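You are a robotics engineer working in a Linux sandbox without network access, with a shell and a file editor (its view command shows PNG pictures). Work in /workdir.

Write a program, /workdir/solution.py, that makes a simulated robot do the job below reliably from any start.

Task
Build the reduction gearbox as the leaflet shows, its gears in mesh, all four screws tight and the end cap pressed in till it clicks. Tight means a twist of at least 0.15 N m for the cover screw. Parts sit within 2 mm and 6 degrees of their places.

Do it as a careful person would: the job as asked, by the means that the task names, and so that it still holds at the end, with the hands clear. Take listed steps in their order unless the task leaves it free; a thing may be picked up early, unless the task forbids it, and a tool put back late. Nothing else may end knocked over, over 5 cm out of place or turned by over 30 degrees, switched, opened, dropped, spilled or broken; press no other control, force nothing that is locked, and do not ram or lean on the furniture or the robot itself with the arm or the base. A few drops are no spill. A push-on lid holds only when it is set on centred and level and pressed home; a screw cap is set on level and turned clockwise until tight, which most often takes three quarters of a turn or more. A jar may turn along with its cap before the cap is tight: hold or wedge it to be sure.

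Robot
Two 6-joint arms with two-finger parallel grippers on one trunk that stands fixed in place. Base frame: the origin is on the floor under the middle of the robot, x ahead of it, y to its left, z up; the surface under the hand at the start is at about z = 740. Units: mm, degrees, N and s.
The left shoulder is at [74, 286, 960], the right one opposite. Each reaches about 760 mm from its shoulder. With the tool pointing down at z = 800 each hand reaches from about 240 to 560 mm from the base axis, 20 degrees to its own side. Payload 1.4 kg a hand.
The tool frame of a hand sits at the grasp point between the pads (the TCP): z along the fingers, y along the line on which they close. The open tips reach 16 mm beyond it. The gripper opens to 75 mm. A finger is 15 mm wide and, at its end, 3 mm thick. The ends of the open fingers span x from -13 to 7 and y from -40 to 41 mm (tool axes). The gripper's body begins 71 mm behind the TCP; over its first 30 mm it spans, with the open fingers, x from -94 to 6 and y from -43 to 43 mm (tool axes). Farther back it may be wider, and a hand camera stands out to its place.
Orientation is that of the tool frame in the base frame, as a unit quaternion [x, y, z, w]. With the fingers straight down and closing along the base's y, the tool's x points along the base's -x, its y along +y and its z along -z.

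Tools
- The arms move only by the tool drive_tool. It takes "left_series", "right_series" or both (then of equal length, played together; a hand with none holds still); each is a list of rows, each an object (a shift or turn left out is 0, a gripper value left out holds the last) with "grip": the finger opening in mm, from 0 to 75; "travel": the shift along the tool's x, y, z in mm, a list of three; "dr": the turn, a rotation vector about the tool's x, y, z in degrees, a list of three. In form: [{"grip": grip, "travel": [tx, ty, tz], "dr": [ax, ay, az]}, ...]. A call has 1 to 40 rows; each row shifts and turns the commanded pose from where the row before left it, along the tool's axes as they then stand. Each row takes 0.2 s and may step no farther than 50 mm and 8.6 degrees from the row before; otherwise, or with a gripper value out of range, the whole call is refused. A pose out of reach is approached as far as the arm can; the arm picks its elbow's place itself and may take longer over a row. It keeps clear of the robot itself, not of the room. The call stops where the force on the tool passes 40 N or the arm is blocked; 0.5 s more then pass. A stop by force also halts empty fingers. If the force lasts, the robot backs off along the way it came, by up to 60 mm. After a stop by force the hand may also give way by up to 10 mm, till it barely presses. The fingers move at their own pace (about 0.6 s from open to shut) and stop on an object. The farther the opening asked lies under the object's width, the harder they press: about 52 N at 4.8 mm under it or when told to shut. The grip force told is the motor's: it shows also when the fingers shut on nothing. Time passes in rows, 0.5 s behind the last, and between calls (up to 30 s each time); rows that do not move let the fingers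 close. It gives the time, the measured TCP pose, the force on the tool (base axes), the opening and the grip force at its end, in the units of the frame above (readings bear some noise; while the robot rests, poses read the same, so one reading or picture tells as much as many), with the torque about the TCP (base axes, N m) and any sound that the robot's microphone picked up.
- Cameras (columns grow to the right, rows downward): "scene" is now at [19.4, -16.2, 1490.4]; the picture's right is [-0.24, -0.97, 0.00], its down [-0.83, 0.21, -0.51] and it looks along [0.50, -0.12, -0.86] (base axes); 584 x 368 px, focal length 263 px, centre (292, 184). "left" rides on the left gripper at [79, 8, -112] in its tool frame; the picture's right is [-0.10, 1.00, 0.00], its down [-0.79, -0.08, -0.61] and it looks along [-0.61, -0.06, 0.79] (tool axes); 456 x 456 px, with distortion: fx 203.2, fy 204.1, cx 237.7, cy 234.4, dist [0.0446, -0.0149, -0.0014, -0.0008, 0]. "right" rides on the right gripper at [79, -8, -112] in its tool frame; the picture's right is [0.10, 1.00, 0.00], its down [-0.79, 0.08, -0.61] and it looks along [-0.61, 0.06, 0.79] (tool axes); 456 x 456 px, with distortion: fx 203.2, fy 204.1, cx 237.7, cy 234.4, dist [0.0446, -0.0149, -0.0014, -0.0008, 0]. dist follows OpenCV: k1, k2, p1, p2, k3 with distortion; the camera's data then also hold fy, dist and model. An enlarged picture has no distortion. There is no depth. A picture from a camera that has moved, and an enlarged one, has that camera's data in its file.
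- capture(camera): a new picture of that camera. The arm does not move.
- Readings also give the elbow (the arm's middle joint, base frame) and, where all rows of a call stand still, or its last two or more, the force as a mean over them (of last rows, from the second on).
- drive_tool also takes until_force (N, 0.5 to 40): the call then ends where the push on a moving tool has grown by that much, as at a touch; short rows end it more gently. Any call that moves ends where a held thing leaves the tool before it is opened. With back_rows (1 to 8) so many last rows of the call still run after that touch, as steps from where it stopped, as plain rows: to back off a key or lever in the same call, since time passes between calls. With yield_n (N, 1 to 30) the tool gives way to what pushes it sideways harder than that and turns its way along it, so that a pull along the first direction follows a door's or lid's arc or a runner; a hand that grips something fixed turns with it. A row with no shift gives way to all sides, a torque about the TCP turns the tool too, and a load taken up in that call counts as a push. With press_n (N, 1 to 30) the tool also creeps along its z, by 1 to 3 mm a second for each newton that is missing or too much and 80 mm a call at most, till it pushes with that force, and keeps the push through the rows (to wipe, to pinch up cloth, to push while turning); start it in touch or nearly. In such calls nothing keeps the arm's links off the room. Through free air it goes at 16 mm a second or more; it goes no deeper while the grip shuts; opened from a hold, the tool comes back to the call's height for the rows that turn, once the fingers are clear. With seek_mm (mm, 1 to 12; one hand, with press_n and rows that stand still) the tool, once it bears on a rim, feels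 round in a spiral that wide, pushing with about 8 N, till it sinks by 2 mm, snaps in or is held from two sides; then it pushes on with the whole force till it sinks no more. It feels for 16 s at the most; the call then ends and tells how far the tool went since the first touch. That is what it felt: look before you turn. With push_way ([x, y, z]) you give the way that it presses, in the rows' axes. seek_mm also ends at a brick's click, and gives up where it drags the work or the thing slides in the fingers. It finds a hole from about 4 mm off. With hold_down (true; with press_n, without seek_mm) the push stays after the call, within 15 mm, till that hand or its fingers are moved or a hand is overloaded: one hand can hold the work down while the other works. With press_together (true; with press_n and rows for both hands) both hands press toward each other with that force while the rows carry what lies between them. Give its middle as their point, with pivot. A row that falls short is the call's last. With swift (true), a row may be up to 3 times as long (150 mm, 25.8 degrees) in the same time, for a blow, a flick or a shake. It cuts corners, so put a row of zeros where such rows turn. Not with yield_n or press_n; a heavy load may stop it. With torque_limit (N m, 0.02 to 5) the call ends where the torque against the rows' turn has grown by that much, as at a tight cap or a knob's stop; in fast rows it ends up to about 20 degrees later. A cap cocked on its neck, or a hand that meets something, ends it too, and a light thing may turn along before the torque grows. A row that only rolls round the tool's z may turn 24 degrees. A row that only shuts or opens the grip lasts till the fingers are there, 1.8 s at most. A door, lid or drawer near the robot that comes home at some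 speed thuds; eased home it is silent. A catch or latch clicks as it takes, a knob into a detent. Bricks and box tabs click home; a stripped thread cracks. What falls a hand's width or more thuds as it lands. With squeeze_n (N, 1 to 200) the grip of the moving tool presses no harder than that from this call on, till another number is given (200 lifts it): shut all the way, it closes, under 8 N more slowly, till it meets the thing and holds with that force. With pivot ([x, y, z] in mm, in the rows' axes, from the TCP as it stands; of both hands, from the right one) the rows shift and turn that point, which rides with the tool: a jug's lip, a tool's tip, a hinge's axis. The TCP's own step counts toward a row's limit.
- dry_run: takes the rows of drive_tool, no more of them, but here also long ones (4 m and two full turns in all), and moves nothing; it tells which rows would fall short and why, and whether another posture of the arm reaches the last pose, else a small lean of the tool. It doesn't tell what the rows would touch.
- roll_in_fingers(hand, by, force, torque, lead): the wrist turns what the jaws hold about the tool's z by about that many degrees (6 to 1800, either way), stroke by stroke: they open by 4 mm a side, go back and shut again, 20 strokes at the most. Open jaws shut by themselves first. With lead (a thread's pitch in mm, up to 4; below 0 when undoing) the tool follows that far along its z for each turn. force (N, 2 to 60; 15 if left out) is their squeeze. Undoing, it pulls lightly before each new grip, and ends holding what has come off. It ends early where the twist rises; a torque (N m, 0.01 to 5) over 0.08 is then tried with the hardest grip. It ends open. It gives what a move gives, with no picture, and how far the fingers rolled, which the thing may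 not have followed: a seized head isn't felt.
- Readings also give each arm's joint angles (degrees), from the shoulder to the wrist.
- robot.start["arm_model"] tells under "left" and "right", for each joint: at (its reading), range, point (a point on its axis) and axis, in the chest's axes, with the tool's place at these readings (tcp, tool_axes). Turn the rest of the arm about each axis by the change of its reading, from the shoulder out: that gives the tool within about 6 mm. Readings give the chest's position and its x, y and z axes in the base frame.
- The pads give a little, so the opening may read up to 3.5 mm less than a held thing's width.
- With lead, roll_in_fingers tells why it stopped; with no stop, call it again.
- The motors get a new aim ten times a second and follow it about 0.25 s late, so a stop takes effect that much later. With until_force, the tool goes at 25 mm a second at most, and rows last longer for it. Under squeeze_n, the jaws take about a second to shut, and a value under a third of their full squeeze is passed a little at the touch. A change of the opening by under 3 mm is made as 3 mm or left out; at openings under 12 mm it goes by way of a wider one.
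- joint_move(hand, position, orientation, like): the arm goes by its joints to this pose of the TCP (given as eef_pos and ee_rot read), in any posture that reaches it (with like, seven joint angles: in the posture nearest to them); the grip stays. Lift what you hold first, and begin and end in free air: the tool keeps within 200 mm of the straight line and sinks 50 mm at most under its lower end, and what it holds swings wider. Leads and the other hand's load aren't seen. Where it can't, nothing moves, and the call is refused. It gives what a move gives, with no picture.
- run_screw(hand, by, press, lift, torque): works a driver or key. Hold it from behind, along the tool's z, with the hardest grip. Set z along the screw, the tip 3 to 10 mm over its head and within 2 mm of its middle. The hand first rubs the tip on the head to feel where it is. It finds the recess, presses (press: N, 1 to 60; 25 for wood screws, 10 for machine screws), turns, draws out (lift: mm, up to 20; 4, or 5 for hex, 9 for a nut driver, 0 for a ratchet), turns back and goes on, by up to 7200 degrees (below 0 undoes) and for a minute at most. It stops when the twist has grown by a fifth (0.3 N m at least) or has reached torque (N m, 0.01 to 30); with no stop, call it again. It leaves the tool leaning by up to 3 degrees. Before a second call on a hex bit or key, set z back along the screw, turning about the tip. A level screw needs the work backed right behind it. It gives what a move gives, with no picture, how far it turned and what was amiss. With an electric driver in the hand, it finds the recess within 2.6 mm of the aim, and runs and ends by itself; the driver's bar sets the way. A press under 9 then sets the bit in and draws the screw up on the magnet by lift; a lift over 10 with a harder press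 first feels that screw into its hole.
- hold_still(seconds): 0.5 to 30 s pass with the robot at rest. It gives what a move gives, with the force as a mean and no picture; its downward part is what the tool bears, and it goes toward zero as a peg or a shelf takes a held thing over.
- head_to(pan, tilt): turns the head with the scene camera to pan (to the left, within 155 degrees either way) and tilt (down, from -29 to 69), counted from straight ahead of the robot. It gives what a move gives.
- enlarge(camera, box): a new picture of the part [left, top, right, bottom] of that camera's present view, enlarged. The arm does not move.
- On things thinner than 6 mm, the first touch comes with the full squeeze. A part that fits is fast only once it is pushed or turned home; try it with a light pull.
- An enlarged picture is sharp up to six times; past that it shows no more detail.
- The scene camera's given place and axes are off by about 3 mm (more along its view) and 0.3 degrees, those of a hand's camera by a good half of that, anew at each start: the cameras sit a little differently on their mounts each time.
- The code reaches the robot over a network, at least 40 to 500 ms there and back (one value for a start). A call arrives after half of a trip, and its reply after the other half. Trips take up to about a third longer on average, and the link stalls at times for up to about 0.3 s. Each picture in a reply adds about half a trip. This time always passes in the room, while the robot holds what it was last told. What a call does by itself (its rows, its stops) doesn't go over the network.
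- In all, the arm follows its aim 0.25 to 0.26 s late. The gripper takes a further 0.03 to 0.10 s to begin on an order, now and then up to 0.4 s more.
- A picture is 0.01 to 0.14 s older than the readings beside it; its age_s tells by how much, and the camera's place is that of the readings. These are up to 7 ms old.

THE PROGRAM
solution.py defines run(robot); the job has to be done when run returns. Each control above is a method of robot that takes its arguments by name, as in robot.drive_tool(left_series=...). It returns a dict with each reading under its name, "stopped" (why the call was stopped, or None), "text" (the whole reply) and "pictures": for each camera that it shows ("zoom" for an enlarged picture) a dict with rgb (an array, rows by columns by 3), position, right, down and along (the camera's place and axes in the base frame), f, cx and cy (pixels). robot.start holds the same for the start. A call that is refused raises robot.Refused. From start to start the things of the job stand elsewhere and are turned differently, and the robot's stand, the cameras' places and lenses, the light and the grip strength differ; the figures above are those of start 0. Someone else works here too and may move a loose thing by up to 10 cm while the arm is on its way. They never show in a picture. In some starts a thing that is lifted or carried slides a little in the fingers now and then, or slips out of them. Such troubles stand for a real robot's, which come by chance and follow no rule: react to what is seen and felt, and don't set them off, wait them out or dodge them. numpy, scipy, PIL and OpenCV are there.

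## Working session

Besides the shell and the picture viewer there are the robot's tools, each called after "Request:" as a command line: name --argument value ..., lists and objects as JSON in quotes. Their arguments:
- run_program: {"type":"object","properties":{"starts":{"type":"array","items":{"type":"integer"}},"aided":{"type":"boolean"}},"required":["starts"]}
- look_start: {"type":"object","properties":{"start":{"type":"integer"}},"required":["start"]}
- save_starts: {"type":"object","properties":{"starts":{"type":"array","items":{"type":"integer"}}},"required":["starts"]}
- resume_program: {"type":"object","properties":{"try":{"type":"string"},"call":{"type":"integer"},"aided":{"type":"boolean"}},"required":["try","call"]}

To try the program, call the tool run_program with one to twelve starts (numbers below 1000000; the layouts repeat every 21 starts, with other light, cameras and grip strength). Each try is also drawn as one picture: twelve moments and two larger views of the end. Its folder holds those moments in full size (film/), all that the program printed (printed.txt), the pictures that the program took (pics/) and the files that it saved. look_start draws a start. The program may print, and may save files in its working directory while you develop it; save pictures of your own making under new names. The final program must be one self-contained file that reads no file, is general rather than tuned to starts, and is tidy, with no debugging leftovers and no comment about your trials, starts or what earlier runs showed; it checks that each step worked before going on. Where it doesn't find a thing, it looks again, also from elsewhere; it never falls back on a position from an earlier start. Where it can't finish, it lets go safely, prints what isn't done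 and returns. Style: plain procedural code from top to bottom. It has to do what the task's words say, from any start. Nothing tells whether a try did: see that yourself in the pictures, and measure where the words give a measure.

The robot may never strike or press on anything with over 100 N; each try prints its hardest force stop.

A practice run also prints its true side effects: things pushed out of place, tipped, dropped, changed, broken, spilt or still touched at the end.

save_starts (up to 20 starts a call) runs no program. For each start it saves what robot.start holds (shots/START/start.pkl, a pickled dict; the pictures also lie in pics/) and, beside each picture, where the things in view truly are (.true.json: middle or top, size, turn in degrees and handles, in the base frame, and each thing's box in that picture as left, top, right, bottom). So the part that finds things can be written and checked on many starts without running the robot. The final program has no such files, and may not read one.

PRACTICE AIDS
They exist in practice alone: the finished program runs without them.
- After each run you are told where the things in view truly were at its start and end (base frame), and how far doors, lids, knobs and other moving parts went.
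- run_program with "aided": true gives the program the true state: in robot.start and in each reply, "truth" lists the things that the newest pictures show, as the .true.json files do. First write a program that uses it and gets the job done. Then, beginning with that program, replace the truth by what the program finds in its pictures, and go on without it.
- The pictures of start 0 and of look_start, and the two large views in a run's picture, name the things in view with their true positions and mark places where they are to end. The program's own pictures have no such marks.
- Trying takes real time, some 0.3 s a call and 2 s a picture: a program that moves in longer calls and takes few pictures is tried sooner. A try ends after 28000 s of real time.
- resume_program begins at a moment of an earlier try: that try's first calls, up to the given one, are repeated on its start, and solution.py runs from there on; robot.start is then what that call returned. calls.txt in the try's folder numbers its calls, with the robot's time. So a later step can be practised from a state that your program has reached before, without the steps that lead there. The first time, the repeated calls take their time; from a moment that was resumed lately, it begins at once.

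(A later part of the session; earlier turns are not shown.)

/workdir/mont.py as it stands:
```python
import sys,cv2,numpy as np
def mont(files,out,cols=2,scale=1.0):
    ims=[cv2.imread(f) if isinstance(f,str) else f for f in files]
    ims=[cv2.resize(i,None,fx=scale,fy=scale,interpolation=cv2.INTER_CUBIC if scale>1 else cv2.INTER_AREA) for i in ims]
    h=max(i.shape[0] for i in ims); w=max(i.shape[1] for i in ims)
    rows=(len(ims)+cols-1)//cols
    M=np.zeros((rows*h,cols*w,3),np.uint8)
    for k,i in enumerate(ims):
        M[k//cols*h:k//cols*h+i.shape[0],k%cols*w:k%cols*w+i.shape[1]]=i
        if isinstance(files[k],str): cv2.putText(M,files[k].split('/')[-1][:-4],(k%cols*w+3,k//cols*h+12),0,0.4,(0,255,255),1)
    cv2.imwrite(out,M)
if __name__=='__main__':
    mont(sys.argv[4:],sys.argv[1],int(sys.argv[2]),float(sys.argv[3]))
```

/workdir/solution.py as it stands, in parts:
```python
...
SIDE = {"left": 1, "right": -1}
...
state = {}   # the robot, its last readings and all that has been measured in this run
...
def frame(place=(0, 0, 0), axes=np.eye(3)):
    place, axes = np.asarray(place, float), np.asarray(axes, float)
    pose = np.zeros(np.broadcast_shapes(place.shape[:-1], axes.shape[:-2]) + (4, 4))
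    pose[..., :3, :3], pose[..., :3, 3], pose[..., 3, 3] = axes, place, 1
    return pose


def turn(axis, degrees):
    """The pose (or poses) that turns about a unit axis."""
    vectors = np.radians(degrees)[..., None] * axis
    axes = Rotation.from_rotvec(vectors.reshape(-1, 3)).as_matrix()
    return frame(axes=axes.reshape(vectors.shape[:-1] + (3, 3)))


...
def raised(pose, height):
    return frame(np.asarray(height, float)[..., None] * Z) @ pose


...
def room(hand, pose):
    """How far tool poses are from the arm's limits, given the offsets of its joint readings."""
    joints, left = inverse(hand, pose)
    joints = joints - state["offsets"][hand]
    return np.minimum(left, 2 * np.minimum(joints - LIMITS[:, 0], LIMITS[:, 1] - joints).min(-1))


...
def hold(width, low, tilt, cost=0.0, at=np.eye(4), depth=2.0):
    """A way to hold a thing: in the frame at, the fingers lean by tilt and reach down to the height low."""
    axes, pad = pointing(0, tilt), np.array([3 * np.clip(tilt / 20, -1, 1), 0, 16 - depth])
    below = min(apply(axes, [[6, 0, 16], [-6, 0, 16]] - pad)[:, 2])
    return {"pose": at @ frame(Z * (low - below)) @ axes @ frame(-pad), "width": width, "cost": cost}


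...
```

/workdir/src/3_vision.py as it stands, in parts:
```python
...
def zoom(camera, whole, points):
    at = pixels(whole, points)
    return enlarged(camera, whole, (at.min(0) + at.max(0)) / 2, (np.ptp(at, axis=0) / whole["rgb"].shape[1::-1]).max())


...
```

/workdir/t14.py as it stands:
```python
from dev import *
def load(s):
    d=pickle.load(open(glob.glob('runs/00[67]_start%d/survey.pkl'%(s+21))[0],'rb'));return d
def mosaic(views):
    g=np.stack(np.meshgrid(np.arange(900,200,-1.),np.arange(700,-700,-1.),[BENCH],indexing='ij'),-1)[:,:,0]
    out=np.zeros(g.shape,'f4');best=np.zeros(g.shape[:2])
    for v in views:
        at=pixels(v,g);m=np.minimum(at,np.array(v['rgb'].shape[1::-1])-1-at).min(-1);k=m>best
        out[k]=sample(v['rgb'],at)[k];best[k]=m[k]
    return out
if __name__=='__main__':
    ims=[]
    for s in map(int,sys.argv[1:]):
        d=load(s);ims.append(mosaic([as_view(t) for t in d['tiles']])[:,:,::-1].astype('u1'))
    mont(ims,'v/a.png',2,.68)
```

```bash
cd /workdir; ls v | head -80; ls start0 start0/pics; cat dev.py layouts.py
```

```text
a.png
b.png
c.png
layout0.pkl.gz
layout1.pkl.gz
layout10.pkl.gz
layout11.pkl.gz
layout12.pkl.gz
layout13.pkl.gz
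layout14.pkl.gz
layout15.pkl.gz
layout16.pkl.gz
layout17.pkl.gz
layout18.pkl.gz
layout19.pkl.gz
layout2.pkl.gz
layout3.pkl.gz
layout4.pkl.gz
layout5.pkl.gz
layout6.pkl.gz
layout7.pkl.gz
layout8.pkl.gz
layout9.pkl.gz
start0:
pics

start0/pics:
000_left.json
000_left.png
000_right.json
000_right.png
000_scene.json
000_scene.png
"Development helpers: loads the program's parts without its run()."
import glob,pickle,sys,time
for _f in sorted(glob.glob('/workdir/src/[0-8]*.py')): exec(compile(open(_f).read(),_f,'exec'))
from mont import mont
np.set_printoptions(suppress=True,precision=2,linewidth=170)
def draw(view,items,k=1,gamma=.7):
    im=(255*(np.clip(view['rgb'][:,:,::-1],0,255)/255)**gamma).astype('u1')
    im=cv2.resize(im,None,fx=k,fy=k,interpolation=cv2.INTER_CUBIC)
    for kind,pose in items:
        _,at,n,pol=visible_edges(view,SHAPES[kind] if isinstance(kind,str) else kind,pose)
        for u,s in zip((at+.5)*k-.5,in_sight(view,at)):
            if abs(u).max()<5000: cv2.circle(im,tuple((u*16).astype(int)),9,(0,255,255) if s else (255,0,255),-1,cv2.LINE_AA,4)
    return im

import gzip
def log(*a): print(*a)
def load_state(p):
    n,k=pickle.load(gzip.open(glob.glob('/workdir/runs/'+p.replace('_','_start',1)+'.pkl.gz')[0],'rb'));state.update(k);return n
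"Offline states of the 20 surveyed layouts: python layouts.py [n...] rebuilds and checks them."
from dev import *
from t14 import load
NAME={'gearbox housing':'housing','gearbox cover':'cover','sealed bearing':'bearing','end cap':'cap','cluster gear shaft':'cluster','input pinion shaft':'pinion'}
def kind_of(n): return NAME.get(n) or ('output' if 'output' in n else 'screw' if 'screw' in n else None)
def layout(s):
    state.clear();state.update(pickle.load(gzip.open('/workdir/v/layout%d.pkl.gz'%s,'rb')))
def picture(marks=(),k=.6):
    h=obstacles()[1];im=cv2.applyColorMap(np.clip((h-BENCH)*2.5+40*(h>BENCH),0,255).astype('u1'),cv2.COLORMAP_JET);im[(h<=BENCH)]=(60,60,60);im[state['mat']&(h<=BENCH)]=(200,200,200)
    for kind,pose,c in marks:
        cv2.polylines(im,[cv2.convexHull(cell(apply(pose,SHAPES[kind]['points'])).astype('i4'))],True,c,2)
    for hnd in SIDE: cv2.circle(im,tuple(cell(arm_base(hnd)).astype(int).tolist()),478,(0,0,0),1)
    return cv2.resize(im[100:660,100:1300],None,fx=k,fy=k,interpolation=cv2.INTER_AREA)
if __name__=='__main__':
  for s in (map(int,sys.argv[1:]) if len(sys.argv)>1 else range(20)):
    d=load(s);t=time.time();state.clear()
    state.update(things=[],built=[],parked=set(),calibrated=set(),housing={"kind":"housing","pose":standing(500,0,90)},held=dict.fromkeys(SIDE),offsets=dict.fromkeys(SIDE,np.zeros(6)))
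    state['head error']=np.eye(4)
    tiles=[as_view(p) for p in d['tiles']];hv=as_view(d['housing'])
    H=find_slab(stitch(tiles),SHAPES['housing']);H6,q6=fit(hv,SHAPES['housing'],H,(20,20,20,3,3,3))
    tr=[t for t in d['truth'] if 'housing' in t['name']][0];state['head error']=standing(*tr['centre'][:2],heading(H6[:3,0]))@inv(H6)
    survey(tiles);things=state['things']
    o='%d %.1fs'%(s,time.time()-t);used=set();E=[]
    for tr in d['truth']:
        k=kind_of(tr['name'])
        if not k: continue
        c=[(norm((middle_of(k,th['pose'])-tr['centre'])[:2]),i) for i,th in enumerate(things) if th['kind']==k]
        e,i=min(c) if c else (99,-1)
        if e>9: o+=' MISS %s %s'%(k,tr['centre'])
        else:
            used.add(i);E.append(e)
            if abs(lean(things[i]['pose'])-tr['tilt'])>6: o+=' LEAN %s %.0f/%d'%(k,lean(things[i]['pose']),tr['tilt'])
    for i,th in enumerate(things):
        if i not in used: o+=' EXTRA %s %s'%(th['kind'],middle_of(th['kind'],th['pose']).round())
    print(o,'err %.1f'%max(E))
    pickle.dump(dict(state),gzip.open('v/layout%d.pkl.gz'%s,'wb',compresslevel=1))
```

View /workdir/runs/029_start35/film.png

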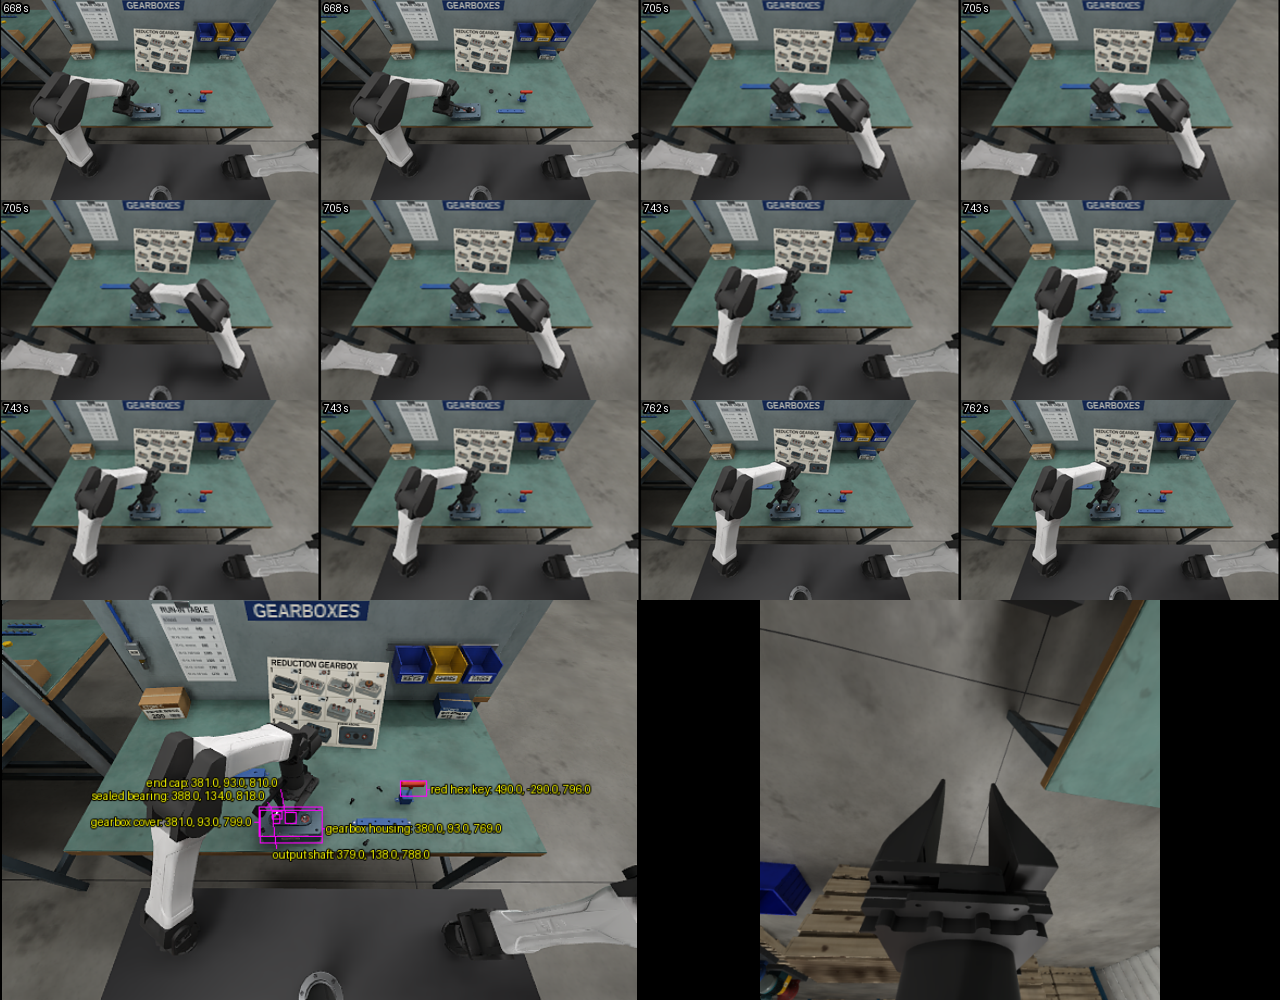

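```bash
cd /workdir; ls runs/029_start35 runs/029_start35/film; ls runs/00[1-5]*/pics | head -60; ls pics | head
```

```text
runs/029_start35:
calls.txt
cap_tip.pkl.gz
film
film.png
fits.pkl
log.txt
pics
printed.txt
solution.py

runs/029_start35/film:
00_668s.png
01_668s.png
02_705s.png
03_705s.png
04_705s.png
05_705s.png
06_743s.png
07_743s.png
08_743s.png
09_743s.png
10_762s.png
11_762s.png
runs/002_start1/pics:
000_left.json
000_left.png
000_right.json
000_right.png
000_scene.json
000_scene.png

runs/003_start1/pics:
000_left.json
000_left.png
000_right.json
000_right.png
000_scene.json
000_scene.png
004_scene.json
004_scene.png
005_zoom.json
005_zoom.png
006_zoom.json
006_zoom.png
007_zoom.json
007_zoom.png
008_zoom.json
008_zoom.png
009_zoom.json
009_zoom.png

runs/004_start1/pics:
000_left.json
000_left.png
000_right.json
000_right.png
000_scene.json
000_scene.png
004_scene.json
004_scene.png
005_zoom.json
005_zoom.png
006_zoom.json
006_zoom.png
007_zoom.json
007_zoom.png
008_zoom.json
008_zoom.png
009_zoom.json
009_zoom.png
010_zoom.json
010_zoom.png
011_zoom.json
011_zoom.png
012_zoom.json
012_zoom.png
013_zoom.json
013_zoom.png
014_zoom.json
014_zoom.png
015_zoom.json
015_zoom.png
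017_zoom.json
```

```bash
cd /workdir; python - <<'EOF'
import cv2,glob
from mont import mont
fs=sorted(glob.glob('runs/003_start1/pics/*zoom.png'))
ims=[cv2.imread(f) for f in fs]
print([i.shape for i in ims])
mont(ims,'v/a.png',3,0.9)
EOF
```

```text
[(368, 584, 3), (368, 584, 3), (368, 584, 3), (368, 584, 3), (368, 584, 3)]
```

View /workdir/v/a.png

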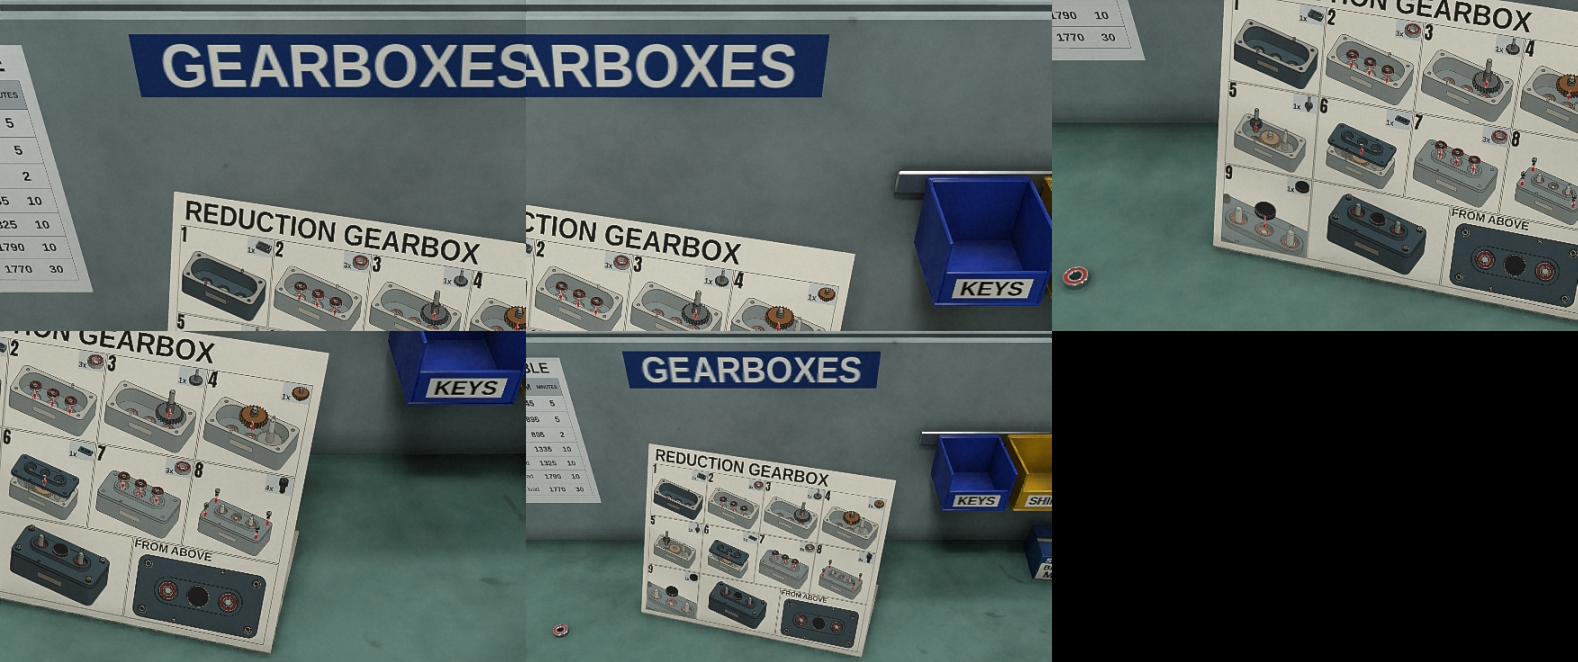

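```bash
cd /workdir; python - <<'EOF'
from t14 import load
for s in range(20):
    d=load(s)
    print(s,[(t['name'][-7:],t['centre'][:2],t['yaw']) for t in d['truth'] if 'housing' in t['name'] or 'gearbox cover' in t['name'] or 'output' in t['name']])
EOF
```

```text
0 [('housing', [469.0, -63.0], 88.0), ('t shaft', [454.0, 106.0], 137.0), ('x cover', [607.0, -382.0], 105.0)]
1 [('housing', [508.0, 82.0], -174.0), ('t shaft', [509.0, 219.0], -52.0), ('x cover', [571.0, -267.0], 102.0)]
2 [('housing', [499.0, 4.0], -90.0), ('t shaft', [394.0, 400.0], 21.0), ('x cover', [719.0, -311.0], -176.0)]
3 [('housing', [465.0, -74.0], -94.0), ('t shaft', [334.0, 142.0], -138.0), ('x cover', [580.0, -307.0], 110.0)]
4 [('housing', [503.0, -191.0], 61.0), ('t shaft', [504.0, 208.0], 140.0), ('x cover', [571.0, -392.0], -3.0)]
5 [('housing', [682.0, -65.0], -43.0), ('t shaft', [763.0, 90.0], 96.0), ('x cover', [688.0, -358.0], -80.0)]
6 [('housing', [528.0, -198.0], 24.0), ('t shaft', [359.0, 302.0], 89.0), ('x cover', [605.0, -433.0], -59.0)]
7 [('housing', [486.0, -152.0], -103.0), ('t shaft', [405.0, 86.0], -178.0), ('x cover', [554.0, -372.0], 102.0)]
8 [('housing', [443.0, 28.0], -39.0), ('t shaft', [452.0, 312.0], -165.0), ('x cover', [578.0, -262.0], 95.0)]
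9 [('housing', [545.0, -88.0], 89.0), ('t shaft', [387.0, 248.0], 136.0), ('x cover', [663.0, -434.0], -122.0)]
10 [('housing', [493.0, -13.0], -40.0), ('t shaft', [485.0, 277.0], 8.0), ('x cover', [601.0, -273.0], -84.0)]
11 [('housing', [475.0, -192.0], 89.0), ('t shaft', [503.0, 28.0], 114.0), ('x cover', [571.0, -444.0], 79.0)]
12 [('housing', [431.0, -288.0], 92.0), ('t shaft', [381.0, 14.0], -4.0), ('x cover', [593.0, -308.0], 88.0)]
13 [('housing', [578.0, -44.0], -85.0), ('t shaft', [520.0, 313.0], 150.0), ('x cover', [643.0, -308.0], 77.0)]
14 [('housing', [380.0, 93.0], -89.0), ('t shaft', [427.0, 492.0], -99.0), ('x cover', [655.0, -59.0], 86.0)]
15 [('housing', [492.0, -133.0], -141.0), ('t shaft', [503.0, 141.0], -34.0), ('x cover', [700.0, -443.0], -176.0)]
16 [('housing', [592.0, 43.0], -124.0), ('t shaft', [654.0, -144.0], -164.0), ('x cover', [729.0, -290.0], 0.0)]
17 [('housing', [524.0, -184.0], -92.0), ('t shaft', [532.0, -3.0], 68.0), ('x cover', [649.0, -220.0], 96.0)]
18 [('housing', [359.0, -50.0], 128.0), ('t shaft', [381.0, 244.0], -155.0), ('x cover', [611.0, -375.0], 95.0)]
19 [('housing', [537.0, -139.0], 94.0), ('t shaft', [736.0, 236.0], 82.0), ('x cover', [635.0, -365.0], -101.0)]
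```

```bash
cd /workdir; for r in 015 017 019 021; do echo "=== $r"; awk '/^@guarded/{p=1} p' runs/${r}_start35/solution.py; done; cat runs/021_start35/log.txt | cut -c1-200; cat t22.py; python - <<'EOF'
from dev import *
state['offsets']=dict.fromkeys(SIDE,np.zeros(6))
for tilt in (0,8,15,22,28,35):
    o=[]
    for d in (250,300,400,460,480,500,520,540,560,580,600):
        P=frame([60+d,300,740+49-4])@turn(Z,np.arange(-180,180,5.))@hold(13,17.5,tilt)['pose']
        ok=(room('left',P)>14)&(room('left',raised(P,15))>10)
        best=max(map(len,''.join('01'[int(k)] for k in ok).split('0')))
        o.append('%d:%d'%(d,5*best-5))
    print(tilt,' '.join(o))
EOF
```

```text
=== 015
@guarded
def run(robot):
    restore(robot, "/workdir/runs/014_start%s/cal.pkl.gz" % os.getcwd().split("start")[1])
    for x in (0, 45, -45):
        hand, thing, seat, plan = fetch("bearing", frame([x, 0, POCKET_FLOOR]), 5)
        bring(hand, seat, 62)
        align(hand, seat, 55, 2, 2)
        S = align(hand, seat, 10)
        drive(hand, [raised(S, 2.5)], step=4, rest=2); F(hand, "down"); log("part at", rel(holding(hand)[1]))
        let_go(hand, thing, seat, 28, 60); check(hand, "bearing", seat)
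    save("bearings")
    for kind, x in (("output", 45), ("cluster", 0), ("pinion", -45)):
        hand, thing, seat, plan = fetch(kind, frame([x, 0, POCKET_FLOOR]))
        bring(hand, seat, 62)
        align(hand, seat, 55, 2, 2)
        S = align(hand, seat, 16)
        save("over_" + kind)
        drive(hand, [raised(S, -2)], step=4, rest=2); F(hand, "down"); log("part at", rel(holding(hand)[1]))
        if kind != "output":
            for a in (14, -14, 0):
                drive(hand, [S @ inv(state["held"][hand][1]) @ turn(Z, a) @ frame(-2 * Z) @ state["held"][hand][1]], rest=1); F(hand, "turn"); log("part at", rel(holding(hand)[1]))
        let_go(hand, thing, seat, plan["width"] + 4, 50); check(hand, kind, seat)
    save("shafts")
=== 017
@guarded
def run(robot):
    restore(robot, "/workdir/runs/015_start35/over_pinion.pkl.gz")
    hand = "left"; seat = frame([-45, 0, POCKET_FLOOR])
    seat = seat @ turn(Z, heading((inv(state["housing"]["pose"]) @ holding(hand)[1])[:3, 0]))
    for a in (0, 9, -9, 18, 4):
        S = align(hand, seat @ turn(Z, a), 16)
        if sink(hand, S, (8, 3, -1)): break
    finish(hand, seat, 50, 4); check(hand, "pinion", seat)
    save("shafts")
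    hand, seat = fetch("cover", frame([0, 0, FLANGE]))
    H = state["housing"]
    aside = frame([0, 0, 0])
    travel(hand, raised(H["pose"] @ seat @ frame([-70, 0, 0]) @ state["held"][hand][1], 52))
    look_in_hand(hand); snap(hand)
    save("cover_aside")
    S = look_at_gearbox(hand, 20) @ seat
    move(hand, [raised(S, 45) @ state["held"][hand][1]], step=15); snap(hand)
    move(hand, [raised(S, 12) @ state["held"][hand][1]], step=8); snap(hand)
    save("over_cover")
    sink(hand, S, (4, -1)); snap(hand)
=== 019
@guarded
def run(robot):
    restore(robot, "/workdir/runs/017_start35/shafts.pkl.gz")
    c = [t for t in state["things"] if t["kind"] == "cover"][0]
    plan = plan_slide(c, lifting); slide(plan); log("slid", c["pose"][:3, 3], heading(c["pose"][:3, 0]), "want", plan["path"][-1][:3, 3], heading(plan["path"][-1][:3, 0]))
    p = look(plan["hand"], SHAPES["cover"], [c["pose"] @ turn(Z, a) for a in (0, -8, 8, -16, 16)], 25, rest_spread("cover", c["pose"], 4))
    c["pose"] = standing(*p[:2, 3], heading(p[:3, 0]))
    save("slid")
    hand, seat = fetch("cover", frame([0, 0, FLANGE]))
    H = state["housing"]
    travel(hand, raised(H["pose"] @ seat @ frame([-70, 0, 0]) @ state["held"][hand][1], 52)); F(hand)
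    look_in_hand(hand); snap(hand)
    save("cover_aside")
    S = look_at_gearbox(hand, 20) @ seat
    move(hand, [raised(S, 45) @ state["held"][hand][1]], step=15); snap(hand)
    move(hand, [raised(S, 12) @ state["held"][hand][1]], step=8); snap(hand)
    save("over_cover")
    sink(hand, S, (4, -1)); snap(hand)
=== 021
@guarded
def run(robot):
    restore(robot, "/workdir/runs/019_start35/cover_aside.pkl.gz")
    hand = "right"; H = state["housing"]; seat = frame([0, 0, FLANGE])
    if (H["pose"] @ seat)[:3, 0] @ holding(hand)[1][:3, 0] < 0: seat = seat @ turn(Z, 180)
    travel(hand, frame([0, -150, 50]) @ tool(hand))
    Hh = look("scene", gearbox_shape(), [H["pose"]], 15, (6, 6, 1.5, .3, .3, 2)); th = true("housing"); log(th)
    travel(hand, raised(H["pose"] @ seat @ state["held"][hand][1], 50))
    look_in_hand(hand)
    for h in (45, 45, 12, 12, 12, 12):
        C = holding(hand)[1]
        Ch = look("scene", SHAPES["cover"], [C], 10, (6, 6, 1.5, .3, .3, 2)); tc = true("cover")
        log("REL", rel(Ch, Hh), "%.2f" % heading((inv(Hh) @ Ch)[:3, 0]), "world", (apply(Ch, Z * 9) - apply(Hh, Z * 29)).round(2), "TRUE", np.subtract(tc["centre"], th["centre"]), tc.get("turn"), tc.get("tilt"))
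        S = C @ inv(Ch) @ Hh @ seat
        move(hand, [raised(S, h) @ state["held"][hand][1]], step=10)
    save("over_cover")
    log(sink(hand, S, (4, -1)))
    Ch = look("scene", SHAPES["cover"], [holding(hand)[1]], 10, (6, 6, 1.5, .3, .3, 2)); log(rel(Ch, Hh), true("cover"))
    finish(hand, seat, 50, 4); look_at_gearbox(hand, 6); save("covered")
[214 344s]  look gearbox q 0.98 [ 0.52  0.28  0.25 -0.08  0.07 -0.23]
[214 344s] {'name': 'gearbox housing', 'centre': [380.0, 93.0, 769.0], 'size': [188.0, 96.0, 57.0], 'yaw': -89.0, 'tilt': 0, 'foot_top_z': [740.0, 797.0]}
[216 348s]  look cover q 0.94 [-0.11  0.13  0.04  0.1   0.03  0.11]
[217 348s]  look cover q 0.90 [-0.35  0.69 -1.84 -0.23  0.31  0.12]
[217 348s] REL [ -0.48   5.32 104.94] lean 0.4 0.52 world [-5.36 -0.6  84.93] TRUE [-5. -1. 86.] None 1
[219 351s]  look cover q 0.89 [-0.63  1.36 -0.88 -0.13  0.45  0.21]
[219 351s] REL [-0.48  0.34 94.7 ] lean 0.3 -0.11 world [-0.4  -0.38 74.7 ] TRUE [ 0.  0. 75.] None 1
[221 353s]  look cover q 0.90 [-0.92  0.89 -0.77 -0.18  0.48  0.12]
[221 353s] REL [ 0.27 -0.57 93.74] lean 0.1 -0.14 world [ 0.46  0.39 73.74] TRUE [ 1.  0. 74.] None 0
[223 356s]  look cover q 0.87 [-2.24  1.85  2.04  0.06  0.3   0.15]
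[223 356s] REL [ 0.02  0.24 64.04] lean 0.5 -0.06 world [-0.23  0.05 44.04] TRUE [ 2.  1. 42.] None 0
[225 358s]  look cover q 0.95 [-1.96 -0.93 -1.4  -0.15  0.41  0.08]
[225 358s] REL [ 0.25 -2.36 57.5 ] lean 0.4 -0.22 world [ 2.23  0.37 37.51] TRUE [ 3.  0. 38.] None 1
[227 360s]  look cover q 0.93 [-2.3  -1.02 -1.25 -0.13  0.4  -0.14]
[227 360s] REL [-0.49 -1.06 59.1 ] lean 0.5 0.01 world [ 1.   -0.33 39.11] TRUE [ 2.  0. 40.] None 1
[228 362s] saved over_cover
[229 364s]  sink 4 True [0.09 0.41 5.84] lean 0.1 [0.6, -0.5, -3.1]
[230 365s]  sink -1 True [ 0.02 -0.09  0.47] lean 0.1 [-1.1, -2.4, -2.9]
[230 365s] True
[231 365s]  look cover q 0.92 [-2.08 -1.3  -1.34 -0.18  0.18  0.03]
[231 365s] [ 0.32 -0.34 49.36] lean 0.3 {'name': 'gearbox cover', 'centre': [380.0, 93.0, 799.0], 'size': [188.0, 96.0, 18.0], 'yaw': 91.0, 'tilt': 0, 'foot_top_z': [790.0, 809.0]}
[234 370s]  look gearbox q 0.93 [ 3.25  1.37  0.98  0.27 -0.72  0.16]
[234 370s] saved covered
from layouts import *
def lifting(poses,maps): return 2*grasp_costs('cover',poses,6,maps)[0].min(1)
def report(p,t0):
    if not np.isfinite(p['cost']): print('  none');return []
    d=inv(p['path'][0])@p['path'][-1]
    print('  ',p['hand'],'%.1f'%p['cost'],'move',(p['path'][-1]-p['path'][0])[:2,3],'yaw %.0f'%heading(d[:3,0]),'w',p['width'],'at',p['grasp'][:2,3].round(),'tilt %.0f'%(180-lean(p['grasp'])),[t['kind'] for t in p['in way']],'%.1fs'%(time.time()-t0))
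    return [(p['thing']['kind'],p['path'][-1],(0,0,255))]
if __name__=='__main__':
  load_state('017_35/shafts');c=[t for t in state['things'] if t['kind']=='cover'][0];t0=time.time();report(plan_slide(c,lifting),t0)
  for s in (5,9,10,12,15,16,17,19):
    layout(s);c=[t for t in state['things'] if t['kind']=='cover'][0];print(s,end='');t0=time.time();report(plan_slide(c,lifting),t0)
0 250:240 300:230 400:230 460:230 480:70 500:35 520:10 540:-5 560:-5 580:-5 600:-5
8 250:230 300:220 400:220 460:220 480:220 500:220 520:-5 540:-5 560:-5 580:-5 600:-5
15 250:210 300:220 400:220 460:220 480:220 500:220 520:130 540:-5 560:-5 580:-5 600:-5
22 250:200 300:210 400:210 460:210 480:210 500:200 520:150 540:110 560:40 580:-5 600:-5
28 250:190 300:200 400:200 460:200 480:200 500:180 520:160 540:130 560:100 580:60 600:-5
35 250:180 300:190 400:190 460:190 480:190 500:180 520:160 540:140 560:120 580:100 600:70
```

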